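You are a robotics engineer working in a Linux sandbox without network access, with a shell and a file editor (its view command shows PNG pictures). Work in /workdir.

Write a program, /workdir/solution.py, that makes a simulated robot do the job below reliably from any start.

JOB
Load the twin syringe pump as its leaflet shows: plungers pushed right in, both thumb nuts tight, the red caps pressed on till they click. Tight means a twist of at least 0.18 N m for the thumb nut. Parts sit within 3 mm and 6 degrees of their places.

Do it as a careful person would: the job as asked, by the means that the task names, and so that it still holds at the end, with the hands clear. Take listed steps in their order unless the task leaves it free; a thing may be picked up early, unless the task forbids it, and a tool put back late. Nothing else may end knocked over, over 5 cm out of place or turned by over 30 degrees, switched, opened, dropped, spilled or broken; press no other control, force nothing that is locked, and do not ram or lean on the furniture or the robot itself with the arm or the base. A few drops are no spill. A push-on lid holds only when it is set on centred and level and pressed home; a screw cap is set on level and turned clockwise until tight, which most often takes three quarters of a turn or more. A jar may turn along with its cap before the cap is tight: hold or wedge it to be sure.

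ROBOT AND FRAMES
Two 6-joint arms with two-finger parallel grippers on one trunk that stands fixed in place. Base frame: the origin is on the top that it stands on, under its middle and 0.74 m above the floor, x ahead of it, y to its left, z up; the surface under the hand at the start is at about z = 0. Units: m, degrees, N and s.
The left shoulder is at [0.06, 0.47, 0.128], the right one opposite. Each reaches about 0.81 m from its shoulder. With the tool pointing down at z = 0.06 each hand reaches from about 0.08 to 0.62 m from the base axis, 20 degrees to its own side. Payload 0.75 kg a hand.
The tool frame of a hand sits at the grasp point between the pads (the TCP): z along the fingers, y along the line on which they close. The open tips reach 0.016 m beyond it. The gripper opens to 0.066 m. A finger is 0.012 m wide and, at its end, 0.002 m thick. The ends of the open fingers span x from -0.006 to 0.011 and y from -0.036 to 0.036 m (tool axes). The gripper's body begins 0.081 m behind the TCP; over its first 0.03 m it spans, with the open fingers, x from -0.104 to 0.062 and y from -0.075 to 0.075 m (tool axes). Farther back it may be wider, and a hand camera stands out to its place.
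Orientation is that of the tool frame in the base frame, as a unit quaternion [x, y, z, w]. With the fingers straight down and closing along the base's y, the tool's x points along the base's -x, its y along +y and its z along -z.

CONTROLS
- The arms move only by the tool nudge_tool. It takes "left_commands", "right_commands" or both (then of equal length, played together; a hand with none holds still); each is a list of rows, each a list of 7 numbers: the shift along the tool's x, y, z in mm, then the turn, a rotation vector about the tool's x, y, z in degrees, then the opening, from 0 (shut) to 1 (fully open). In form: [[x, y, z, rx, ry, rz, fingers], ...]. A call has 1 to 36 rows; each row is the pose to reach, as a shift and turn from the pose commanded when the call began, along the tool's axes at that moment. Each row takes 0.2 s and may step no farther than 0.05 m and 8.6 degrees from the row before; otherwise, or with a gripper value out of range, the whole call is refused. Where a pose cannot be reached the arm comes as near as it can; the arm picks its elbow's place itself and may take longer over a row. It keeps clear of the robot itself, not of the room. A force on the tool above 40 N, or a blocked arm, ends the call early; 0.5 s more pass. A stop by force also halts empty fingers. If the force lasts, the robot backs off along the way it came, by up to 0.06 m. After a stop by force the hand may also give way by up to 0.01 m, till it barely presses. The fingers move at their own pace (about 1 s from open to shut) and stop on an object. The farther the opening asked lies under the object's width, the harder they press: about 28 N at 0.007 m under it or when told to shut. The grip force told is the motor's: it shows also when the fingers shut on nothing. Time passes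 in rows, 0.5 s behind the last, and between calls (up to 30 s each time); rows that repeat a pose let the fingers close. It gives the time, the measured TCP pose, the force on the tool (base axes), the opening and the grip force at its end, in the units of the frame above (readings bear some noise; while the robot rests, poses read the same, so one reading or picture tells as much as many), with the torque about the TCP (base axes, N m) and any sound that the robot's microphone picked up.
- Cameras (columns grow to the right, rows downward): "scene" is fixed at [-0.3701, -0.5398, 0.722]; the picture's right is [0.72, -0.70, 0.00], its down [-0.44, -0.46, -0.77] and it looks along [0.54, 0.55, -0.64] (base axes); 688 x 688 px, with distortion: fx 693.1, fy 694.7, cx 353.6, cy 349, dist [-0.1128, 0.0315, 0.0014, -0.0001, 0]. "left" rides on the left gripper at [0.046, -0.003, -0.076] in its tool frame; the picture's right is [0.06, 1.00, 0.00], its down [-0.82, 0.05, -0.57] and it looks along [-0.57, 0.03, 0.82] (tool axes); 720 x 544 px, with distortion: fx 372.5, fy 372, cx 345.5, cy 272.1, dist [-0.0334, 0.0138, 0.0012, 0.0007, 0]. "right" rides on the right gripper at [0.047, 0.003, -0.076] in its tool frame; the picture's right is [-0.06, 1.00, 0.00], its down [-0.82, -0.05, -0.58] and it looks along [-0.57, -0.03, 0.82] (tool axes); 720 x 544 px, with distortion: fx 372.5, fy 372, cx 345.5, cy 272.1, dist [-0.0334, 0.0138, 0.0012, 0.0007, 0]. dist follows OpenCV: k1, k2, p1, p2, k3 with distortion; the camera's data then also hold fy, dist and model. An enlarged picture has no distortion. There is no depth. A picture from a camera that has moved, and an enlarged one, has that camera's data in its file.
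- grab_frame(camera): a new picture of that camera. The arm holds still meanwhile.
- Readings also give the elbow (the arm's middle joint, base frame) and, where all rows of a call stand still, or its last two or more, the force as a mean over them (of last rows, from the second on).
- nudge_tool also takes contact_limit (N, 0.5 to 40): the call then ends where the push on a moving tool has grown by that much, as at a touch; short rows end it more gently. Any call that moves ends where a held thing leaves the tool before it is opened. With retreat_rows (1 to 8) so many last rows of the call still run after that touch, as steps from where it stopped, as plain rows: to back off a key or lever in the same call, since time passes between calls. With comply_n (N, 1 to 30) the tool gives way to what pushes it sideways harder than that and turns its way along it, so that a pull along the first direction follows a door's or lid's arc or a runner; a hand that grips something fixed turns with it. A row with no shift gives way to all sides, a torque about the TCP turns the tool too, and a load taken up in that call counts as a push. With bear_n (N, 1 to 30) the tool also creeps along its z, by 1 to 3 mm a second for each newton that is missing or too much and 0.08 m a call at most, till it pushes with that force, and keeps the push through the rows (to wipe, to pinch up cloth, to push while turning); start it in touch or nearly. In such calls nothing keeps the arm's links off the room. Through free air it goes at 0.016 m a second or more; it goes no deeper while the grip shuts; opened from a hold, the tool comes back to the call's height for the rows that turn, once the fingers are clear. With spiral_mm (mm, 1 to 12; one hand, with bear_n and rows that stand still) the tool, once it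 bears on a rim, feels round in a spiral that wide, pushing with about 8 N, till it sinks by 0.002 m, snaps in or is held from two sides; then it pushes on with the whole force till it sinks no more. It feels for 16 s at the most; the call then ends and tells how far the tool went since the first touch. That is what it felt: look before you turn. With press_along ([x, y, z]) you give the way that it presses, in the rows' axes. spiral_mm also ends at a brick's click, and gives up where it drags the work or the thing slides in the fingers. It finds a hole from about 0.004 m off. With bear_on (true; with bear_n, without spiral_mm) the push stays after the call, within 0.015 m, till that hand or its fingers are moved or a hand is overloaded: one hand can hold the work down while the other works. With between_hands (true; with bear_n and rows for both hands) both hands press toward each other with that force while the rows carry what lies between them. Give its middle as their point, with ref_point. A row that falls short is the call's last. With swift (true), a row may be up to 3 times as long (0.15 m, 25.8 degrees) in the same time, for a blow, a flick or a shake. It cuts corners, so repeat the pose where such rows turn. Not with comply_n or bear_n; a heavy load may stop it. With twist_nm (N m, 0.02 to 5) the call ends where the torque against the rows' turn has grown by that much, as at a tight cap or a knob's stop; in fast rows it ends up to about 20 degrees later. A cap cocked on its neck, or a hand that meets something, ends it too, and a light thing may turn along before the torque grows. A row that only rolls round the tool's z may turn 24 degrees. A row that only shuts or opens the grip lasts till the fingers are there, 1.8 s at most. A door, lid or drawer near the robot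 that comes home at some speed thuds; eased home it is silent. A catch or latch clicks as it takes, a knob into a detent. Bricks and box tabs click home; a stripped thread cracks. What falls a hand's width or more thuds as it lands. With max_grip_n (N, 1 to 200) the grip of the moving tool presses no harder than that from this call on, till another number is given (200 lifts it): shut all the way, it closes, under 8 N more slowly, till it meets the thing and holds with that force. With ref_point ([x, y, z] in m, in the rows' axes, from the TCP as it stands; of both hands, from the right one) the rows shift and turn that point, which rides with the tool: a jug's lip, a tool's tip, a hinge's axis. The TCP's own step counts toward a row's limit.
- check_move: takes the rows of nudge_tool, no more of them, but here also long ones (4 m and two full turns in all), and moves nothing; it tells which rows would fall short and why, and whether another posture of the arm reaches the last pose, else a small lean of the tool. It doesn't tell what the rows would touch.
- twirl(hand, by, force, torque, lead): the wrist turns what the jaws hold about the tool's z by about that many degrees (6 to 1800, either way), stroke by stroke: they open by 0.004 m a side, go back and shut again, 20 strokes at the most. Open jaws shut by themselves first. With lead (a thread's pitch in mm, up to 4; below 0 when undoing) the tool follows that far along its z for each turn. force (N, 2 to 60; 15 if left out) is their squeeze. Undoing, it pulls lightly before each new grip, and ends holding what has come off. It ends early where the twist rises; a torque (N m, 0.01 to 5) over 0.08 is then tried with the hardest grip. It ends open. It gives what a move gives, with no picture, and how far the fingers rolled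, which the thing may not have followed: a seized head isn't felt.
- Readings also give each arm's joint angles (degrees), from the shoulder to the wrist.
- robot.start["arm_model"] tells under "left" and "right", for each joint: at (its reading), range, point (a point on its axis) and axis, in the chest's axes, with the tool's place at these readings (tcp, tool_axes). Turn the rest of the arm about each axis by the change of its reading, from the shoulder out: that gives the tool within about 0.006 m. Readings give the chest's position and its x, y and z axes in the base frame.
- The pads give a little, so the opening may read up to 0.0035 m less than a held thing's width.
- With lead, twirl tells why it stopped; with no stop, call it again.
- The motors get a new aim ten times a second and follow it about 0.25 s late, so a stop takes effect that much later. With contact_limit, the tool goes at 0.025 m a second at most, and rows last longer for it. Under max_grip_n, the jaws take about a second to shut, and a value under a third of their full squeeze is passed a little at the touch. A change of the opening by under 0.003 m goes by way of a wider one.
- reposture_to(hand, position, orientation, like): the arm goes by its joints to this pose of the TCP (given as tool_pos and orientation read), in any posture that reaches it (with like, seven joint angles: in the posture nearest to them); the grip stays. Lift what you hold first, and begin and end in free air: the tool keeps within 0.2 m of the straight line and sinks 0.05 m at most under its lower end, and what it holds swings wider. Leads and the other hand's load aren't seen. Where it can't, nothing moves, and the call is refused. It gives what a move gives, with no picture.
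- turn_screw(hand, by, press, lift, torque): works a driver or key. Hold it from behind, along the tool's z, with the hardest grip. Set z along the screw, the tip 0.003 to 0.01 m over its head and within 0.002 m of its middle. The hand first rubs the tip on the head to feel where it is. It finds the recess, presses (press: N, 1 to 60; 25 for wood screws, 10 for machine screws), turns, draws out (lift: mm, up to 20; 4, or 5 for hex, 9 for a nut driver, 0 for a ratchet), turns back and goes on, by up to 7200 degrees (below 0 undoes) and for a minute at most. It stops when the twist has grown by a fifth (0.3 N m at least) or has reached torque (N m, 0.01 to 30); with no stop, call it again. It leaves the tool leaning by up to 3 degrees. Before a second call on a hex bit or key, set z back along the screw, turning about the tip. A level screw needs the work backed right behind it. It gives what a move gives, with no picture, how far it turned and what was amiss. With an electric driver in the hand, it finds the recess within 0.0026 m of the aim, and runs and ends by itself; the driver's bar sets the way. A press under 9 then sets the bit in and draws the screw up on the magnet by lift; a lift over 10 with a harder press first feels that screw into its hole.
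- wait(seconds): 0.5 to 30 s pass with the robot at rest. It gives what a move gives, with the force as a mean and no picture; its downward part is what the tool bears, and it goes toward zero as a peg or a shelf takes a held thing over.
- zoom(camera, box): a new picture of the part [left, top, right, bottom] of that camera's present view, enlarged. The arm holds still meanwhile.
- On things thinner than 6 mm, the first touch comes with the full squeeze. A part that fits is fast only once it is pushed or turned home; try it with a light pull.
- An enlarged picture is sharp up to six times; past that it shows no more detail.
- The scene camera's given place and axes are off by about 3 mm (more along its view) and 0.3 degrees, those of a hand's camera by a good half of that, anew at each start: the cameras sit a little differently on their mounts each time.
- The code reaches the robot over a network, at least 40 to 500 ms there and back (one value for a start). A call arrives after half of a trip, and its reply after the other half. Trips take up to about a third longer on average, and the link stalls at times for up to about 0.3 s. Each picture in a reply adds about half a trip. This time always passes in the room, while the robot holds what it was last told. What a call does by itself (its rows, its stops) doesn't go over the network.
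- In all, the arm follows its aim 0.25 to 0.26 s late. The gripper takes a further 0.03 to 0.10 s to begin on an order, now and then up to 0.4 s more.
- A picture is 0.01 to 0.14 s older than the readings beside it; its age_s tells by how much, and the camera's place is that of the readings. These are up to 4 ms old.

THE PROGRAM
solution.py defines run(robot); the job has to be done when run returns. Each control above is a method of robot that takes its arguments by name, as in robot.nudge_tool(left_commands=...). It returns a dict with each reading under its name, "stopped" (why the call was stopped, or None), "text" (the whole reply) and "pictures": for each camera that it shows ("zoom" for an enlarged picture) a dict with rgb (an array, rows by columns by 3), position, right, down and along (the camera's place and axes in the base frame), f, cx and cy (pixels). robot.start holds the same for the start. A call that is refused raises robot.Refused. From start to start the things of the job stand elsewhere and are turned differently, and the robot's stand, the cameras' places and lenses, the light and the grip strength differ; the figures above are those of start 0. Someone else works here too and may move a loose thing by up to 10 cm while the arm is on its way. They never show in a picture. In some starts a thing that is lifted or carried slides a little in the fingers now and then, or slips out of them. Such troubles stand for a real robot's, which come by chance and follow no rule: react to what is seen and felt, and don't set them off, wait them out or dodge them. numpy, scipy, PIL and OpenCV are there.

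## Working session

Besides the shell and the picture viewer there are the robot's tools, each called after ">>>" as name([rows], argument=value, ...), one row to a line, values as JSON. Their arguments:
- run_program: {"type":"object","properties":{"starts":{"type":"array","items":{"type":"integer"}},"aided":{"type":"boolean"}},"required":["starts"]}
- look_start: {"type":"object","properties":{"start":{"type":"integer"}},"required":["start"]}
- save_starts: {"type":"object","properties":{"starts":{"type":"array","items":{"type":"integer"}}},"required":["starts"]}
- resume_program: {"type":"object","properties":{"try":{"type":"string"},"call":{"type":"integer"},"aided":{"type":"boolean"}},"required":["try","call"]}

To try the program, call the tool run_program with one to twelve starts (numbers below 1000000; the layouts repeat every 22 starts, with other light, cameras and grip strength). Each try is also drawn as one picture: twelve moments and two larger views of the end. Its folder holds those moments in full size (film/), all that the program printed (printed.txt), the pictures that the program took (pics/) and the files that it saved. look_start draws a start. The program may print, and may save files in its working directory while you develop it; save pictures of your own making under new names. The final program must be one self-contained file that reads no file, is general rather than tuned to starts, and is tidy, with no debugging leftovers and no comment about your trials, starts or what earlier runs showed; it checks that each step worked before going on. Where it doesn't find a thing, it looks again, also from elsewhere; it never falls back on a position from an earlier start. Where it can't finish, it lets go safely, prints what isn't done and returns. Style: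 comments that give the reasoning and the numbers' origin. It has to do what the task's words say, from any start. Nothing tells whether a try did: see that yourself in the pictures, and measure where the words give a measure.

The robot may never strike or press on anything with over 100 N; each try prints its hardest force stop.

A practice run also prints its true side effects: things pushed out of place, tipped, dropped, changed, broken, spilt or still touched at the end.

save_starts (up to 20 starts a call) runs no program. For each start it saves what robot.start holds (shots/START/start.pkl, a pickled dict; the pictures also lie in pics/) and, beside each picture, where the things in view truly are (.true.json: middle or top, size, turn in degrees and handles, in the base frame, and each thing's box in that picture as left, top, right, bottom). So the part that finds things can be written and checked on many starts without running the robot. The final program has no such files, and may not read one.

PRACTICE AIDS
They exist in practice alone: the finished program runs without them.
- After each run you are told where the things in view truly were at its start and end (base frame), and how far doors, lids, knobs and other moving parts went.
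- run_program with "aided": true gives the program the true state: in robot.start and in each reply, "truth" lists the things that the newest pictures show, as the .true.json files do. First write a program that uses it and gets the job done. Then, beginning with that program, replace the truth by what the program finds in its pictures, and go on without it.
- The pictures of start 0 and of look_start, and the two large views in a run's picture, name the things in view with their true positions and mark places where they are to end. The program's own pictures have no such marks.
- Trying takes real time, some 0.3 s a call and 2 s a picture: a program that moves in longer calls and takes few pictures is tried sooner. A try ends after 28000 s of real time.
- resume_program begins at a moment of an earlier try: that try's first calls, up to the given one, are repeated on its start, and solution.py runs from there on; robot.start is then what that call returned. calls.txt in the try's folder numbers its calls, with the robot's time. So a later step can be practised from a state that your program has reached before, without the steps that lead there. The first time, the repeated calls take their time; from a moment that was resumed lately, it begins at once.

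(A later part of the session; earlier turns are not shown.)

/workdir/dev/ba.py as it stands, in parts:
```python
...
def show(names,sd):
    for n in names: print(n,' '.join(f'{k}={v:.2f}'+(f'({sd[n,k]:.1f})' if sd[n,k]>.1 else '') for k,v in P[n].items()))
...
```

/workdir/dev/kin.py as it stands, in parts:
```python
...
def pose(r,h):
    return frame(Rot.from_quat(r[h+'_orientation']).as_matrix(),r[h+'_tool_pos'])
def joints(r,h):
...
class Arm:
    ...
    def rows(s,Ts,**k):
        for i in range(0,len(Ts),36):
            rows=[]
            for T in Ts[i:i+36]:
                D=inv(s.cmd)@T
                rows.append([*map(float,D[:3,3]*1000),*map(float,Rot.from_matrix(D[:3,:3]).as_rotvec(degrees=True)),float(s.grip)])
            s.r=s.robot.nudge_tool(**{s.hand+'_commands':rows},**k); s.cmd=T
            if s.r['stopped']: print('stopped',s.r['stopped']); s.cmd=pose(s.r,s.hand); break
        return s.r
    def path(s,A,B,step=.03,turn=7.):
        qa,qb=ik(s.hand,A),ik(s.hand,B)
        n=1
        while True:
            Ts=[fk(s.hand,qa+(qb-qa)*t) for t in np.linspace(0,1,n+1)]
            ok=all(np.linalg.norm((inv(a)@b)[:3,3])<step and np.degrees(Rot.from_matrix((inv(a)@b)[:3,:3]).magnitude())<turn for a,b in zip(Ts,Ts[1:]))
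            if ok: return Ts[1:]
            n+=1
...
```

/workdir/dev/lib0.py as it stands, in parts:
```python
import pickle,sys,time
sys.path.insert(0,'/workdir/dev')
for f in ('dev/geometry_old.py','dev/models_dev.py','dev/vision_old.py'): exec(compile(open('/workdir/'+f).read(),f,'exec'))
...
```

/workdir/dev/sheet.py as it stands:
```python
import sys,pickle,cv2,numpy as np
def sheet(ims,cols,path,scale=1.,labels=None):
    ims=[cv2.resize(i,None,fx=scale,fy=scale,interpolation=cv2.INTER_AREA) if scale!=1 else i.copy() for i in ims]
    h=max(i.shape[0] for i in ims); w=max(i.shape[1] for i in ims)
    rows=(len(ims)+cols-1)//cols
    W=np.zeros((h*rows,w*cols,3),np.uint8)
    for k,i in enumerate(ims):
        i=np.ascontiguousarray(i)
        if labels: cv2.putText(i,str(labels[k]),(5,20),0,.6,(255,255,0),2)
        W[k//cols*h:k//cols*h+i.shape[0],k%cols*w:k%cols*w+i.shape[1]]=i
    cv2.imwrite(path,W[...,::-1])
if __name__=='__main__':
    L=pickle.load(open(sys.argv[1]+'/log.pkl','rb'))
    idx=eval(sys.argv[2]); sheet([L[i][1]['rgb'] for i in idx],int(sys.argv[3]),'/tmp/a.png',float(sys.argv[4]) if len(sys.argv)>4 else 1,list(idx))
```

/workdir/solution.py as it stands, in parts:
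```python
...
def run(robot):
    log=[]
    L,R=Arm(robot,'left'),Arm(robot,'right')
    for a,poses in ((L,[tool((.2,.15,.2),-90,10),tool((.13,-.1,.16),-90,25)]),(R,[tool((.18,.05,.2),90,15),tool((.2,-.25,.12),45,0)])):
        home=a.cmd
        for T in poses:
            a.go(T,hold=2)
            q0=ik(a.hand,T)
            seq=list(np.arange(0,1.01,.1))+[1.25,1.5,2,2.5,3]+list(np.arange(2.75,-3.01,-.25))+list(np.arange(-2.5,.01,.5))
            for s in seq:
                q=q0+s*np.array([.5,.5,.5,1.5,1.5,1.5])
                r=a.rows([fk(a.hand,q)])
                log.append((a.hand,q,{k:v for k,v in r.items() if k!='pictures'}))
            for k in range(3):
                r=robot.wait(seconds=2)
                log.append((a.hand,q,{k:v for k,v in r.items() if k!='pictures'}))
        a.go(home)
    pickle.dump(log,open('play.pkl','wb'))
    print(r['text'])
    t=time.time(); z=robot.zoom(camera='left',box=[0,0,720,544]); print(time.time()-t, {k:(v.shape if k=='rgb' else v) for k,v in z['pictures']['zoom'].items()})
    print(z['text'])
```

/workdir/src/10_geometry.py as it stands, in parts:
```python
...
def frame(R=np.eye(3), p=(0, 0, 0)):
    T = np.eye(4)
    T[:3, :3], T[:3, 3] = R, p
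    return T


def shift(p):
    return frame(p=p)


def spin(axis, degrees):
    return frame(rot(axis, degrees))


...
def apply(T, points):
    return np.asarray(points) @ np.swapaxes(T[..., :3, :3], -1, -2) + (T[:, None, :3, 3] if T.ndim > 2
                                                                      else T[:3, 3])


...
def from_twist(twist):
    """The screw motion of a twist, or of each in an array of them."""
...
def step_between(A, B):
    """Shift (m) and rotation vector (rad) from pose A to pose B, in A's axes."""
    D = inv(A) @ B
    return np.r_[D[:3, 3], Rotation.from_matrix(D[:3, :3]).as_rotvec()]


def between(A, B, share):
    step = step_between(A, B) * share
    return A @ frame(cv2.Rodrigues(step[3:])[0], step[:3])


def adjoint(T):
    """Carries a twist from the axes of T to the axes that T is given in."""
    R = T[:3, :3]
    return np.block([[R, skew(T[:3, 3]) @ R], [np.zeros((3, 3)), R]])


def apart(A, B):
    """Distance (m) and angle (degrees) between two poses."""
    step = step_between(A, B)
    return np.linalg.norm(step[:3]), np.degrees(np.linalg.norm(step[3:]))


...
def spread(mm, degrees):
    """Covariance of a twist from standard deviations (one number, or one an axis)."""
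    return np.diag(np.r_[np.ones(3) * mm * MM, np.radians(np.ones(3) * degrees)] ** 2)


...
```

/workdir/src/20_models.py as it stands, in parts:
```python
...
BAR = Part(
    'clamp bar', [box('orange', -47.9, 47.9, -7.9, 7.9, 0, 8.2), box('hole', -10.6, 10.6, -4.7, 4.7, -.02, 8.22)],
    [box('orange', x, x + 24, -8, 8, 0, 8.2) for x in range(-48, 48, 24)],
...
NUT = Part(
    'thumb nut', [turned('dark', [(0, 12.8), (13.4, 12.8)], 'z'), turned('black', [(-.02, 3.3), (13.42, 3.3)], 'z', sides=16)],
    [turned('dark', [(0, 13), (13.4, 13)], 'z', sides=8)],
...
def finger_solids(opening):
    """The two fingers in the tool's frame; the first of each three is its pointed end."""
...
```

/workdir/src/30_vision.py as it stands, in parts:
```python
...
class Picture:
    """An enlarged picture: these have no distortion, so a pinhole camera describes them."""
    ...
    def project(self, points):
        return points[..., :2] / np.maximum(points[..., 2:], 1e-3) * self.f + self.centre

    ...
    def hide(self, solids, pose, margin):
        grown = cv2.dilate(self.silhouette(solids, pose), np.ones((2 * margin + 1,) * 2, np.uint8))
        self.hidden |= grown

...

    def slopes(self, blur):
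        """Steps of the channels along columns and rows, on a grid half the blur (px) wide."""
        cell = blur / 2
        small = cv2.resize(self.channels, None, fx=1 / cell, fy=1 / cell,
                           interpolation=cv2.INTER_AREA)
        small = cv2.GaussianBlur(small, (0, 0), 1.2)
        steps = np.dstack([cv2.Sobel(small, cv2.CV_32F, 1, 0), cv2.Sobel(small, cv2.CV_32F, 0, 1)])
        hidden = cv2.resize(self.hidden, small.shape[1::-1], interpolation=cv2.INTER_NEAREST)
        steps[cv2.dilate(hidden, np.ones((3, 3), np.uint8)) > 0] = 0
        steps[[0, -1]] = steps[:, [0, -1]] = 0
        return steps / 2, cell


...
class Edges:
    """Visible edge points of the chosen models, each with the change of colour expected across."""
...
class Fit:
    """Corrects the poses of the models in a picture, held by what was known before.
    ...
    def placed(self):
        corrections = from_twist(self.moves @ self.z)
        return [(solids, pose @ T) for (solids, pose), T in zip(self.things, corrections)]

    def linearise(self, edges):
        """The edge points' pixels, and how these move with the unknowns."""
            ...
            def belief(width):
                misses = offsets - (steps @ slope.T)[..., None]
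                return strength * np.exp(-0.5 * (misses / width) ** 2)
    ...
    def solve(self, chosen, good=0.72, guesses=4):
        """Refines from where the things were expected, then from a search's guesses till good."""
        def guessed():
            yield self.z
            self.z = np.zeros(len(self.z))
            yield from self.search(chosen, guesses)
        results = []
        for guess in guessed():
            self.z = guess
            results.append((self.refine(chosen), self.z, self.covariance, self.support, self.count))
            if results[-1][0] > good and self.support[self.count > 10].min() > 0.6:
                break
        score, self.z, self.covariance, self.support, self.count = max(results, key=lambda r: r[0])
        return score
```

```bash
cd /workdir; cat > src/35_belief.py <<'EOF'
# ----------------------------------------------------------------------------------------------
# Belief: one Kalman filter holds the errors of both arms, of the cameras and of every pose.
# The arms truly lie degrees from their readings, so only what a picture shows of two things
# together is exact; the filter's covariance carries that from one picture to the next move.
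# ----------------------------------------------------------------------------------------------

class Belief:
    def __init__(self):
        self.covariance, self.members = np.zeros((0, 0)), []

    def enrol(self, member, size):
        self.members.append(member)
        self.covariance = np.pad(self.covariance, (0, size))
        return slice(len(self.covariance) - size, len(self.covariance))

    def reset(self, slot, doubt):
        self.covariance[slot] = self.covariance[:, slot] = 0
        self.covariance[slot, slot] = doubt

    def gain(self, slopes):
        """How the state follows the standard normal unknowns that span these functions of it."""
        variances, axes = np.linalg.eigh(slopes @ self.covariance @ slopes.T)
        open_ = variances > 1e-10
        return self.covariance @ slopes.T @ axes[:, open_] / np.sqrt(variances[open_])

    def correct(self, change):
        for member in self.members:
            member.correct(change[member.slot])

    def narrow(self, gain, remaining):
        self.covariance -= gain @ (np.eye(len(remaining)) - remaining) @ gain.T


class Body:
    """An uncertain pose, in the base frame or in that of a parent: a hand, or the pump."""

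    def __init__(self, belief, name, shape=None):
        self.belief, self.name, self.shape = belief, name, shape
        self.slot = belief.enrol(self, 6)
        self.local = self.parent = None

    @property
    def found(self):
        return self.local is not None

    def put(self, pose, doubt, parent=None):
        """Starts anew from this pose in the base frame; the doubt is in its own axes."""
        self.local, self.parent = inv(parent.pose()) @ pose if parent else pose, parent
        self.belief.reset(self.slot, doubt)

    def lose(self):
        self.local = self.parent = None

    def loosen(self, doubt):
        self.belief.covariance[self.slot, self.slot] += doubt

    def pose(self):
        return self.parent.pose() @ self.local if self.parent else self.local

    def middle(self):
        return apply(self.pose(), self.shape.middle)

    def slope(self):
        """The twist of this pose for each unit of the filter's state."""
        slope = np.zeros((6, len(self.belief.covariance)))
        if self.parent:
            slope += adjoint(inv(self.local)) @ self.parent.slope()
        slope[:, self.slot] += np.eye(6)
        return slope

    def correct(self, change):
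        if self.found:
            self.local = self.local @ from_twist(change)


def lying(pose, slide, turn, rock=0.5):
    """The doubt of a pose that may slide (mm) and turn (degrees) on what bears it."""
    own = adjoint(frame(pose[:3, :3].T))
    return own @ spread([slide, slide, rock], [rock, rock, turn]) @ own.T
EOF
cat > src/40_arm.py <<'EOF'
# ----------------------------------------------------------------------------------------------
# The arms.
# ----------------------------------------------------------------------------------------------

# Links in m, from the robot's arm model: the upper arm runs 0.3 up and 0.06 ahead to the elbow.
UPPER_ARM, CRANK, FOREARM, HAND = np.hypot(.06, .3), np.degrees(np.arctan2(.06, .3)), 0.3, 0.2
# The joints' ranges less a few degrees. Near 0 the wrist's pitch is singular, so it stays above 15.
LOWEST, HIGHEST = np.array([-170, -98, 30, -170, 15, -168]), np.array([170, 66, 168, 170, 120, 168])
FULL_OPENING = 0.066
# What the joints' true angles differ from their readings by: a part that stays for the whole start
# (degrees, then m of the shoulder's place), and a part that changes with the posture.
LASTING = np.r_[1.2, 1.2, 1.2, 2.5, 2.5, 2.5, 3 * MM, 3 * MM, 2 * MM]
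PASSING = np.r_[.3, .3, .3, .7, .7, .7, 1.5 * MM, 1.5 * MM, 1.5 * MM]


class Trouble(Exception):
    """A step did not go as meant; the text says what was seen or felt."""


class Arm:
    """One arm: its kinematics, its errors in the filter, and moves that allow for its friction.

    Joint angles are six, in degrees, each positive about its own axis.
    """

    def __init__(self, robot, belief, name):
        self.robot, self.belief, self.name = robot, belief, name
        self.shoulder = np.array([0.06, 0.47 if name == 'left' else -0.47, 0.128])
        self.slot, self.errors = belief.enrol(self, 18), np.zeros(18)
        belief.reset(self.slot, np.diag(np.r_[LASTING, PASSING] ** 2))
        self.note(robot.start)
        self.aim, self.looked_at = self.angles, self.angles
        self.play = np.zeros(6)
        self.fingers, self.load = self.opening / FULL_OPENING, None
        self.eye = Body(belief, name)
        mount = inv(self.forward(self.angles)) @ Picture(robot.start['pictures'][name]).given
        self.eye.put(self.pose() @ mount, spread(1.8, 0.25), self)

    def forward(self, q):
        elbow = shift(self.shoulder) @ spin(Z, q[0]) @ spin(Y, q[1]) @ shift([.06, 0, .3])
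        wrist = elbow @ spin(Y, q[2]) @ shift(FOREARM * Z)
        return wrist @ spin(Z, q[3]) @ spin(Y, q[4]) @ spin(Z, q[5]) @ shift(HAND * Z)

    def inverse(self, poses):
        """Joint angles for one pose or many, elbow up; beyond reach the elbow is left straight."""
        wrist = poses[..., :3, 3] - HAND * poses[..., :3, 2] - self.shoulder
        out, up = np.hypot(wrist[..., 0], wrist[..., 1]), wrist[..., 2]
        bend = np.arccos(np.clip((out ** 2 + up ** 2 - UPPER_ARM ** 2 - FOREARM ** 2)
                                 / (2 * UPPER_ARM * FOREARM), -1, 1))
        yaw = np.arctan2(wrist[..., 1], wrist[..., 0])
        lean = np.arctan2(out, up) - np.arctan2(FOREARM * np.sin(bend), UPPER_ARM + FOREARM * np.cos(bend))
        forearm = Rotation.from_euler('ZY', np.stack([yaw, lean + bend], -1)).as_matrix()
        W = np.swapaxes(forearm, -1, -2) @ poses[..., :3, :3]
        q = [yaw, lean, bend, np.arctan2(W[..., 1, 2], W[..., 0, 2]), np.arccos(np.clip(W[..., 2, 2], -1, 1)),
             np.arctan2(W[..., 2, 1], -W[..., 2, 0])]
        return np.degrees(np.stack(q, -1)) + [0, -CRANK, CRANK, 0, 0, 0]

    def note(self, reply):
        self.reply = reply
        turn = Rotation.from_quat(reply[self.name + '_orientation']).as_matrix()
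        self.angles = self.inverse(frame(turn, reply[self.name + '_tool_pos']))
        self.opening = reply[self.name + '_opening']
        self.force = np.array(reply[self.name + '_force'])

    def pose(self, angles=None):
        """Where the tool truly is at these readings, as far as is known."""
        error = self.errors[:9] + self.errors[9:]
        return shift(error[6:]) @ self.forward((self.angles if angles is None else angles) + error[:6])

    def angles_for(self, poses):
        """The readings at which the tool truly is at these poses."""
        error = self.errors[:9] + self.errors[9:]
        return self.inverse(shift(-error[6:]) @ poses) - error[:6]

    def reaches(self, poses):
        q = self.angles_for(poses)
        return np.all((q > LOWEST) & (q < HIGHEST), -1)

    def slope(self):
        here = self.pose()
        joints = [step_between(here, self.pose(self.angles + 0.01 * j)) / 0.01 for j in np.eye(6)]
        slope = np.zeros((6, len(self.belief.covariance)))
        slope[:, self.slot] = np.tile(np.c_[np.transpose(joints), np.r_[here[:3, :3].T, np.zeros((3, 3))]], 2)
        return slope

    def correct(self, change):
        self.errors = self.errors + change

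    def drift(self):
        """The posture's share of the error is forgotten over about 60 degrees of joint travel."""
        kept = np.exp(-(np.linalg.norm(self.angles - self.looked_at) + 0.5) / 60)
        passing, covariance = slice(self.slot.start + 9, self.slot.stop), self.belief.covariance
        covariance[passing] *= kept
        covariance[:, passing] *= kept
        covariance[passing, passing] += np.diag(PASSING ** 2) * (1 - kept ** 2)
        self.errors[9:] *= kept
        self.looked_at = self.angles

    def friction(self):
        """How far (degrees) each joint trails its aim, as measured on slow ramps up and down.

        The shoulder's grows with the weight that it bears, and so with the wrist's reach.
        """
        pose = self.pose()
        reach = np.hypot(*(pose[:3, 3] - HAND * pose[:3, 2] - self.shoulder)[:2])
        return np.array([0.3, max(1.5 * reach, 0.35), 0.3, 0.1, 0.15, 0.35])

    def send(self, aims, **options):
        """Sends joint aims as rows. Gives why the robot stopped them, or None."""
        for first in range(0, len(aims), 20):  # so that a call turns by less than half a turn
            start = self.forward(self.aim)
            steps = [step_between(start, self.forward(aim)) for aim in aims[first:first + 20]]
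            rows = [[*map(float, np.r_[s[:3] / MM, np.degrees(s[3:]), self.fingers])] for s in steps]
            self.note(self.robot.nudge_tool(**{self.name + '_commands': rows}, **options))
            if self.reply['stopped']:
                self.aim, self.play = self.angles, np.zeros(6)
                return self.reply['stopped']
            self.aim = aims[first:first + 20][-1]
        return None

    def follow(self, path, **options):
        """Moves through these readings. A joint that turns back is first led across its friction."""
        band, play, passed, aim, aims = 0.85 * self.friction(), self.play, self.angles, self.aim, []
        for angles in path:
            step = np.where(np.abs(angles - passed) > 0.03, angles - passed, 0)
            led = np.where(step > 0, np.maximum(play, band), np.where(step < 0, np.minimum(play, -band), play))
            aim, play, passed = aim + step + led - play, led, passed + step
            aims.append(aim)
        stopped = self.send(aims + aims[-1:] * (len(aims) > 2), **options)
        if not stopped:
            short = np.abs(path[-1] - path[0]).max() < 4
            self.play = np.clip(play + short * (passed - self.angles), -1.5 * band, 1.5 * band)
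        return stopped

    def travel(self, path, **options):
        stopped = self.follow(path, **options)
        if stopped:
            raise Trouble(f'the {self.name} arm was stopped on its way: {stopped}')

    def line(self, pose, pace=10 * MM):
        """Readings along the straight line from here to a pose, a row (0.2 s) apart."""
        here = self.pose()
        distance, turn = apart(here, pose)
        rows = int(max(distance / pace, turn / 3)) + 1
        return self.angles_for(np.array([between(here, pose, (k + 1) / rows) for k in range(rows)]))

    def settle(self, pose, within=1 * MM, point=(0, 0, 0), tries=5):
        """Goes straight to a pose in free air, then corrects till a point of the tool is there."""
        for _ in range(tries):
            here = self.pose()
            miss = np.linalg.norm(apply(here, point) - apply(pose, point))
            if miss < within and apart(here, pose)[1] < 0.4 + 0.4 * within / MM:
                break
            self.travel(self.line(pose))

    def grip(self, opening, **options):
        self.fingers = float(np.clip(opening / FULL_OPENING, 0, 1))
        return self.send([self.aim] * 2, **options)
EOF
cat > src/45_world.py <<'EOF'
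# ----------------------------------------------------------------------------------------------
# The world: the things of the job, and looking at them.
# ----------------------------------------------------------------------------------------------

class World:
    def __init__(self, robot):
        self.robot, self.belief = robot, Belief()
        self.left, self.right = self.arms = [Arm(robot, self.belief, name) for name in ('left', 'right')]
        self.scene = Body(self.belief, 'scene')
        self.scene.put(Picture(robot.start['pictures']['scene']).given, spread([3, 3, 5], 0.3))
        self.things = [Body(self.belief, shape.name, shape) for shape in
                       (PUMP, BOARD, BARREL, BARREL, PLUNGER, PLUNGER, BAR, YOKE, NUT, NUT, CAP, CAP)]
        self.pump, self.board = self.things[:2]

    def known(self, *shapes):
        return [thing for thing in self.things if thing.found and (not shapes or thing.shape in shapes)]

    def window(self, eye, points, closest):
        """The part of a camera's view that takes in these points, at most so much enlarged."""
        lens = self.robot.start['pictures'][eye.name]
        size = np.array(np.shape(lens['rgb'])[1::-1], float)
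        if points is None:
            return [0, 0, *map(int, size)]
        seen = apply(inv(eye.pose()), points)
        flat = np.clip(seen[:, :2] / np.maximum(seen[:, 2:], 0.01), -1, 1)
        flat *= 1 + lens['dist'][0] * (flat ** 2).sum(1, keepdims=True)
        pixels = np.clip(flat * lens['f'] + [lens['cx'], lens['cy']], 0, size)
        low, high = pixels.min(0), pixels.max(0)
        half = size / 2 * np.clip(((high - low + 60) / size).max(), 1 / closest, 1)
        centre = np.clip((low + high) / 2, half, size - half)
        return [int(v) for v in np.r_[centre - half, centre + half]]

    def picture(self, eye, points=None, closest=2.0):
        reply = self.robot.zoom(camera=eye.name, box=self.window(eye, points, closest))
        picture = Picture(reply['pictures']['zoom'])
        if eye.parent:
            eye.parent.note(reply)
            eye.parent.drift()
            picture.hide(finger_solids(eye.parent.opening), inv(eye.local), int(picture.f / 70))
        return picture

    def fit(self, picture, eye, things, others=()):
        """A fit of these things; the others only hide them and stand behind them."""
        view = inv(eye.pose())
        bodies = list(things) + [other for other in others if other not in things]
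        poses = [view @ body.pose() for body in bodies]
        seen_from = eye.slope()
        slopes = np.array([body.slope() - adjoint(inv(pose)) @ seen_from for body, pose in zip(bodies, poses)])
        gain = self.belief.gain(np.concatenate(slopes[:len(things)]))
        return Fit(picture, [(body.shape.solids, pose) for body, pose in zip(bodies, poses)], slopes @ gain), gain

    def adopt(self, fit, gain, eye, things):
        """Takes a fit into the filter. The second round mends what linearising left over."""
        self.belief.correct(gain @ fit.z)
        left = [step_between(inv(eye.pose()) @ thing.pose(), pose) for thing, (_, pose) in zip(things, fit.placed())]
        weights = np.tile([1, 1, 1, 0.05, 0.05, 0.05], len(things))
        moves = np.concatenate(fit.moves[:len(things)]) * weights[:, None]
        slack = np.eye(len(fit.z)) * (0.1 * MM) ** 2
        self.belief.correct(gain @ np.linalg.solve(moves.T @ moves + slack, moves.T @ (np.ravel(left) * weights)))
        self.belief.narrow(gain, fit.covariance)

    def match(self, picture, eye, things):
        """Fits these things, with the pump and the board as landmarks; gives those that show."""
        view = inv(eye.pose())
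        others = [thing for thing in self.known() if picture.takes_in(thing.shape, view @ thing.pose())]
        things = [thing for thing in others if thing in things or thing in (self.pump, self.board)]
        while things:
            for thing in things:
                thing.loosen(lying(thing.pose(), 0.1, 0.05, 0.03) if thing.shape in (PUMP, BOARD) else spread(0.2, 0.2))
            fit, gain = self.fit(picture, eye, things, others)
            fit.solve(list(range(len(things))))
            support = np.where(fit.count > 8, fit.support, 0)[:len(things)]
            if support.min() > 0.5:
                self.adopt(fit, gain, eye, things)
                break
            things.pop(support.argmin())
        return things

    def look(self, eye, things, points=None, closest=2.0):
        return self.match(self.picture(eye, points, closest), eye, things)

    def calibrate(self, arm):
        """Finds how a hand camera sits on its mount, from the outlines of the fingers' ends."""
        reply = self.robot.zoom(camera=arm.name, box=self.window(arm.eye, None, 1))
        arm.note(reply)
        ends = [solid for k, solid in enumerate(finger_solids(arm.opening)) if k % 3 == 0]
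        slope = np.zeros((6, len(self.belief.covariance)))
        slope[:, arm.eye.slot] = -adjoint(arm.eye.local)
        gain = self.belief.gain(slope)
        picture = Picture(reply['pictures']['zoom'])
        rest = [solid for k, solid in enumerate(finger_solids(arm.opening)) if k % 3]
        picture.hide(rest, inv(arm.eye.local), 12)
        fit = Fit(picture, [(ends, inv(arm.eye.local))], (slope @ gain)[None])
        if fit.solve([0], good=0.6) > 0.35:
            self.belief.correct(gain @ fit.z)
            self.belief.narrow(gain, fit.covariance)
        return fit
EOF
python - <<'EOF'
s=open('/workdir/src/30_vision.py').read()
s=s.replace('''    def slopes(self, blur):''','''    def takes_in(self, shape, pose):
        """Whether any of a shape at this pose (camera's frame) may lie in the picture."""
        points = apply(pose, shape.corners)
        pixels = self.project(points[points[:, 2] > 0.01])
        return len(pixels) > 0 and np.all((pixels.max(0) > 0) & (pixels.min(0) < self.size))

    def slopes(self, blur):''')
s=s.replace("self.support[self.count > 10].min() > 0.6","self.support[self.count > 10].min(initial=1) > 0.6")
open('/workdir/src/30_vision.py','w').write(s)
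EOF
cat > dev/lib.py <<'EOF'
import pickle,sys,time,glob,json,os
sys.path.insert(0,'/workdir/dev')
for f in sorted(glob.glob('/workdir/src/[0-9]*.py')): exec(compile(open(f).read(),f,'exec'))
from sheet import sheet
np.set_printoptions(precision=2,suppress=True,linewidth=170)
def draw(fit,chosen=None,gap=3):
    pic=fit.picture; im=pic.rgb.copy(); im[pic.hidden>0]=im[pic.hidden>0]//4*3+np.uint8([20,0,20])
    try:
        e=Edges(pic,fit.placed(),chosen or list(range(len(fit.things))),gap); u,_=fit.linearise(e)
        for p,s in zip(u,e.signed): cv2.circle(im,tuple(np.round(p).astype(int)),0,(255,0,255) if s else (0,255,255),1)
    except Exception as x: pass
    return im
class Fake:
    def __init__(s,start): s.start=start
def truth_init(w,tr):
    used=set()
    def put(shape,T,d):
        t=[t for t in w.things if t.shape is shape and not t.found][0]; t.put(T,d)
    bs=[np.array(t['centre']) for t in tr if t['name']=='syringe barrel']
    for t in tr:
        c=np.array(t['centre']); n=t['name']
        if n=='syringe pump': put(PUMP,shift(c*[1,1,0]),spread([1,1,.1],[.05,.05,.3]))
        if n=='syringe barrel': put(BARREL,shift(c-[0,.0495,0]),spread([1,1,1],[1,.1,1]))
        if n=='plunger': put(PLUNGER,shift(c-[0,.0625,0]),spread([1,1,1],[1,.1,1]))
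        if n=='tip cap': put(CAP,shift(c-[0,.011,0]),spread([1,1,1],[1,.1,1]))
        if n=='thumb nut': put(NUT,shift(c-[0,0,.007]),spread(1,[1+t['tilt'],1+t['tilt'],.1]))
        if n=='clamp bar': put(BAR,frame(rot(Z,t['yaw']+90),c-[0,0,.0045]),spread(1,1+t['tilt']))
        if n=='pusher yoke': put(YOKE,frame(rot(Z,t['yaw']+90),c)@shift([0,-.007,-.0175]),spread(1,1+t['tilt']))
    put(BOARD,shift(np.mean(bs,0)*[1,1,0]+[.055,-.091,0]),spread([2,2,.1],[.05,.05,1.5]))
EOF
cat > /tmp/t1.py <<'EOF'
exec(open('/workdir/dev/lib.py').read())
for s in (7,8):
    L=pickle.load(open(f'runs/004_start{s}/log.pkl','rb')); st=pickle.load(open(f'shots/{s}/start.pkl','rb'))
    R=Fake(st); w=World(R); truth_init(w,json.load(open(f'shots/{s}/pics/000_scene.true.json'))['things'])
    print([ (i,l[0],'dist' in l[1]) for i,l in enumerate(L)][:52:3]) if s==7 else 0
    def undist(shot):
        if 'dist' not in shot: return shot
        K=np.array([[shot['f'],0,shot['cx']],[0,shot['fy'],shot['cy']],[0,0,1]]); K2=K.copy(); K2[1,1]=shot['f']
        return dict({k:v for k,v in shot.items() if k!='dist'},rgb=cv2.undistort(shot['rgb'],K,np.array(shot['dist']),None,K2))
    M=pickle.load(open('dev/mount.pkl','rb'))
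    for a in w.arms:
        R.zoom=lambda **k: dict(st,pictures={'zoom':undist(st['pictures'][a.name])})
        m0=a.eye.local.copy(); f=w.calibrate(a); print(a.name,f.support,f.count,step_between(m0,a.eye.local)*[1e3,1e3,1e3,57,57,57],step_between(m0,M[s,a.name])*[1e3,1e3,1e3,57,57,57])
    for i,(cam,shot,r,cmd) in enumerate(L[:47]):
        if i%2 and i>5: continue
        R.zoom=lambda **k: dict(r,pictures={'zoom':undist(shot)}) if r else dict(pictures={'zoom':undist(shot)})
        eye=w.scene if cam=='scene' else getattr(w,cam).eye
        t=time.time(); pic=w.picture(eye); before=inv(eye.pose())@w.pump.pose(); b0=eye.pose()
        seen=w.match(pic,eye,[])
        print(i,cam,[x.name for x in seen],'%.1fs'%(time.time()-t),step_between(b0,eye.pose())*[1e3,1e3,1e3,57,57,57], eye.parent.errors[:6] if eye.parent else '')
EOF
OMP_NUM_THREADS=1 OPENBLAS_NUM_THREADS=1 python /tmp/t1.py
```

```text
[(0, 'scene', False), (3, 'scene', False), (6, 'left', False), (9, 'left', True), (12, 'left', False), (15, 'left', True), (18, 'left', False), (21, 'left', True), (24, 'right', False), (27, 'right', True), (30, 'right', False), (33, 'right', True), (36, 'right', False), (39, 'right', True), (42, 'right', False), (45, 'right', True), (48, 'right', True), (51, 'right', True)]
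left [0.84] [99.5] [ 1.81  0.01  2.78  0.1   0.21 -0.25] [ 1.42  0.75  1.81  0.39  0.25 -0.3 ]
right [0.89] [110.4] [-0.87  1.36  2.3  -0.01 -0.1   0.02] [-0.56  1.42  2.22 -0.01 -0.3   0.02]
0 scene ['pump'] 0.2s [ 0.52  3.6   4.87  0.07  0.02 -0.12] 
1 scene ['pump', 'board'] 0.3s [ 0.03  0.34  0.41  0.03 -0.02  0.01] 
2 scene ['pump', 'board'] 0.6s [-0.47 -1.42 -1.03 -0.07  0.04 -0.03] 
3 scene ['pump', 'board'] 0.1s [-3.81  1.39 -1.72  0.11  0.24 -0.17] 
4 scene ['board'] 0.5s [-0.16 -0.5  -0.13 -0.02  0.01 -0.01] 
5 left ['pump', 'board'] 0.3s [-1.69 -8.77  3.6  -0.83  0.28 -3.48] [ 1.05 -0.27  1.39 -1.83 -1.24 -1.45]
6 left ['pump'] 0.9s [-1.15  0.12  0.33  0.15  0.2   0.11] [ 0.68 -0.41  1.44 -1.65 -1.12 -1.85]
8 left ['pump'] 0.1s [ 0.54  0.82  0.97  0.14 -0.07 -0.01] [ 0.61 -0.35  1.3  -1.64 -0.97 -1.91]
10 left ['pump', 'board'] 1.9s [-0.54 -0.76  0.08 -0.33  0.08 -0.15] [ 0.59 -0.32  1.34 -1.69 -1.21 -2.03]
12 left ['pump'] 0.2s [-0.8  -1.31 -0.31  0.09  0.   -0.22] [ 0.55 -0.27  1.32 -1.72 -1.28 -2.14]
14 left ['pump'] 0.8s [-0.26 -0.06 -0.2  -0.02  0.08  0.03] [ 0.54 -0.29  1.34 -1.72 -1.25 -2.15]
16 left ['pump'] 0.1s [-1.11 -1.18  0.53 -0.07 -0.02 -0.12] [ 0.61 -0.21  1.25 -1.7  -1.24 -2.1 ]
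18 left ['pump'] 0.2s [-0.17  0.07  0.   -0.26  0.16 -0.19] [ 0.57 -0.2   1.19 -1.65 -1.16 -2.21]
20 left ['pump'] 0.2s [-0.17 -1.84 -0.82 -0.11  0.18  0.13] [ 0.65 -0.12  1.11 -1.71 -1.2  -2.1 ]
22 left ['pump'] 1.9s [ 0.01 -0.02 -0.69 -0.12 -0.02 -0.01] [ 0.68 -0.17  1.15 -1.72 -1.18 -2.07]
24 right ['pump'] 0.8s [-5.42 -4.99  1.91  3.53 -1.01  2.07] [-0.79  0.95 -0.05 -0.3   2.38  1.39]
26 right ['pump'] 0.2s [ 0.66 -0.26  0.32  0.13 -0.02 -0.04] [-0.73  0.98 -0.06 -0.33  2.41  1.44]
28 right ['pump'] 0.2s [ 0.49 -0.16  0.54  0.25  0.09  0.15] [-0.71  1.   -0.04 -0.28  2.48  1.48]
30 right ['board'] 0.1s [-1.63 -1.71 -2.03 -0.38 -0.25  0.38] [-0.68  0.7   0.39 -0.28  2.18  1.71]
32 right ['board'] 0.1s [-1.11  1.72 -0.36 -0.14 -0.03 -0.05] [-0.58  0.77  0.22 -0.29  2.25  1.82]
34 right ['board'] 0.1s [-0.83 -0.21 -0.26 -0.01 -0.28  0.19] [-0.55  0.77  0.22 -0.32  2.24  1.96]
36 right ['board'] 0.5s [ 0.15  0.72 -0.3  -0.14  0.16 -0.07] [-0.55  0.77  0.18 -0.36  2.25  1.94]
38 right ['board'] 0.7s [ 1.68 -2.57 -0.97 -0.67 -0.51  0.01] [-0.41  0.84  0.11 -0.59  2.44  2.27]
40 right [] 0.3s [0. 0. 0. 0. 0. 0.] [-0.41  0.84  0.11 -0.59  2.44  2.27]
42 right ['board'] 0.6s [-3.58  0.24  0.16 -0.24 -0.85 -0.17] [-0.38  0.94 -0.05 -0.67  2.33  2.42]
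44 right ['board'] 0.7s [-0.57  2.66 -3.7   0.11  0.54  0.26] [-0.35  0.78 -0.04 -0.79  2.38  2.48]
46 right ['board'] 0.1s [-0.31  0.01 -2.44 -0.14 -0.47  0.19] [-0.35  0.74 -0.05 -0.75  2.38  2.55]
left [0.6] [107.1] [-1.09  1.23  1.63 -0.03  0.01 -0.07] [-1.45  1.26  1.72  0.01  0.17 -0.1 ]
right [0.9] [100.8] [-0.75  0.61 -1.45 -0.   -0.1   0.09] [-0.31  0.85 -1.63  0.08 -0.36  0.08]
0 scene ['pump'] 0.2s [-0.15  2.59 -2.69  0.01 -0.07  0.07] 
1 scene ['pump', 'board'] 0.3s [ 1.17  0.14  1.22  0.02 -0.08 -0.04] 
2 scene ['pump', 'board'] 0.5s [-2.39  0.03 -1.28 -0.01  0.13 -0.03] 
3 scene ['pump', 'board'] 0.1s [-3.47  3.54 -1.65  0.21  0.19 -0.17] 
4 scene ['board'] 0.3s [-1.57  1.17 -0.62  0.07  0.08 -0.08] 
5 left ['pump', 'board'] 0.3s [ 6.24 -3.77  4.79  1.41  0.61  3.28] [-0.29  0.59  0.63  2.57 -0.74  1.44]
6 left ['pump'] 0.2s [-0.89  0.46  0.19  0.13  0.19  0.15] [-0.45  0.57  0.5   2.82 -0.62  1.23]
8 left ['pump'] 0.1s [0.38 0.97 1.47 0.17 0.01 0.15] [-0.49  0.62  0.38  2.89 -0.49  1.22]
10 left ['pump'] 1.1s [-0.3   0.7  -1.26  0.06  0.06  0.16] [-0.59  0.5   0.4   2.96 -0.38  1.16]
12 left ['pump'] 0.1s [-0.85 -0.77  0.7  -0.18  0.    0.14] [-0.6   0.58  0.37  3.03 -0.39  1.18]
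14 left ['pump'] 0.2s [-0.39  0.33 -1.23 -0.13 -0.03  0.02] [-0.66  0.49  0.4   3.06 -0.34  1.13]
16 left ['pump'] 0.1s [-1.32 -1.05  0.96 -0.25 -0.05  0.01] [-0.58  0.58  0.29  3.12 -0.31  1.21]
18 left ['pump'] 0.2s [-0.47  0.51 -0.53 -0.19  0.13 -0.22] [-0.6   0.56  0.25  3.16 -0.24  1.13]
20 left ['pump'] 0.2s [ 0.26 -0.41 -0.12  0.09 -0.13  0.04] [-0.61  0.58  0.24  3.19 -0.23  1.14]
22 left ['pump'] 0.4s [ 0.21  0.62 -1.04  0.02 -0.04  0.1 ] [-0.61  0.51  0.29  3.19 -0.22  1.15]
24 right ['pump'] 0.9s [-9.32 -6.1  -0.11  2.25  2.09 -0.96] [-0.98  0.42  0.32  0.53  1.54 -2.85]
26 right ['pump'] 0.2s [0.96 0.14 0.   0.1  0.05 0.01] [-0.92  0.4   0.35  0.54  1.57 -2.78]
28 right ['pump'] 0.4s [ 0.7  -0.33  0.12  0.11  0.24  0.05] [-0.87  0.41  0.35  0.6   1.62 -2.78]
30 right ['board'] 0.1s [-3.49 -2.4  -3.4  -0.68  0.15  0.27] [-0.81 -0.03  0.98  0.73  1.16 -2.69]
32 right ['board'] 0.1s [-1.04  1.36  0.28 -0.11  0.07  0.  ] [-0.7   0.07  0.8   0.75  1.23 -2.58]
34 right ['board'] 0.1s [-1.18 -0.71 -0.69 -0.12 -0.21 -0.06] [-0.64  0.03  0.86  0.7   1.16 -2.45]
36 right ['board'] 0.7s [ 0.85  0.7   0.11 -0.14 -0.15 -0.12] [-0.65  0.09  0.75  0.67  1.28 -2.47]
38 right ['board'] 0.7s [ 1.23 -1.63 -1.62 -0.4  -0.3  -0.04] [-0.54  0.1   0.7   0.51  1.45 -2.24]
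40 right [] 0.0s [0. 0. 0. 0. 0. 0.] [-0.54  0.1   0.7   0.51  1.45 -2.24]
42 right ['board'] 0.6s [-3.53  0.23  0.01 -0.19 -0.76 -0.36] [-0.5   0.19  0.55  0.43  1.34 -2.13]
44 right ['board'] 0.7s [-0.92  3.43 -4.93  0.07  0.75  0.44] [-0.48 -0.03  0.58  0.24  1.4  -2.02]
46 right ['board'] 0.1s [ 0.23 -0.58 -0.22  0.1   0.01  0.1 ] [-0.47 -0.05  0.61  0.22  1.4  -2.  ]
```

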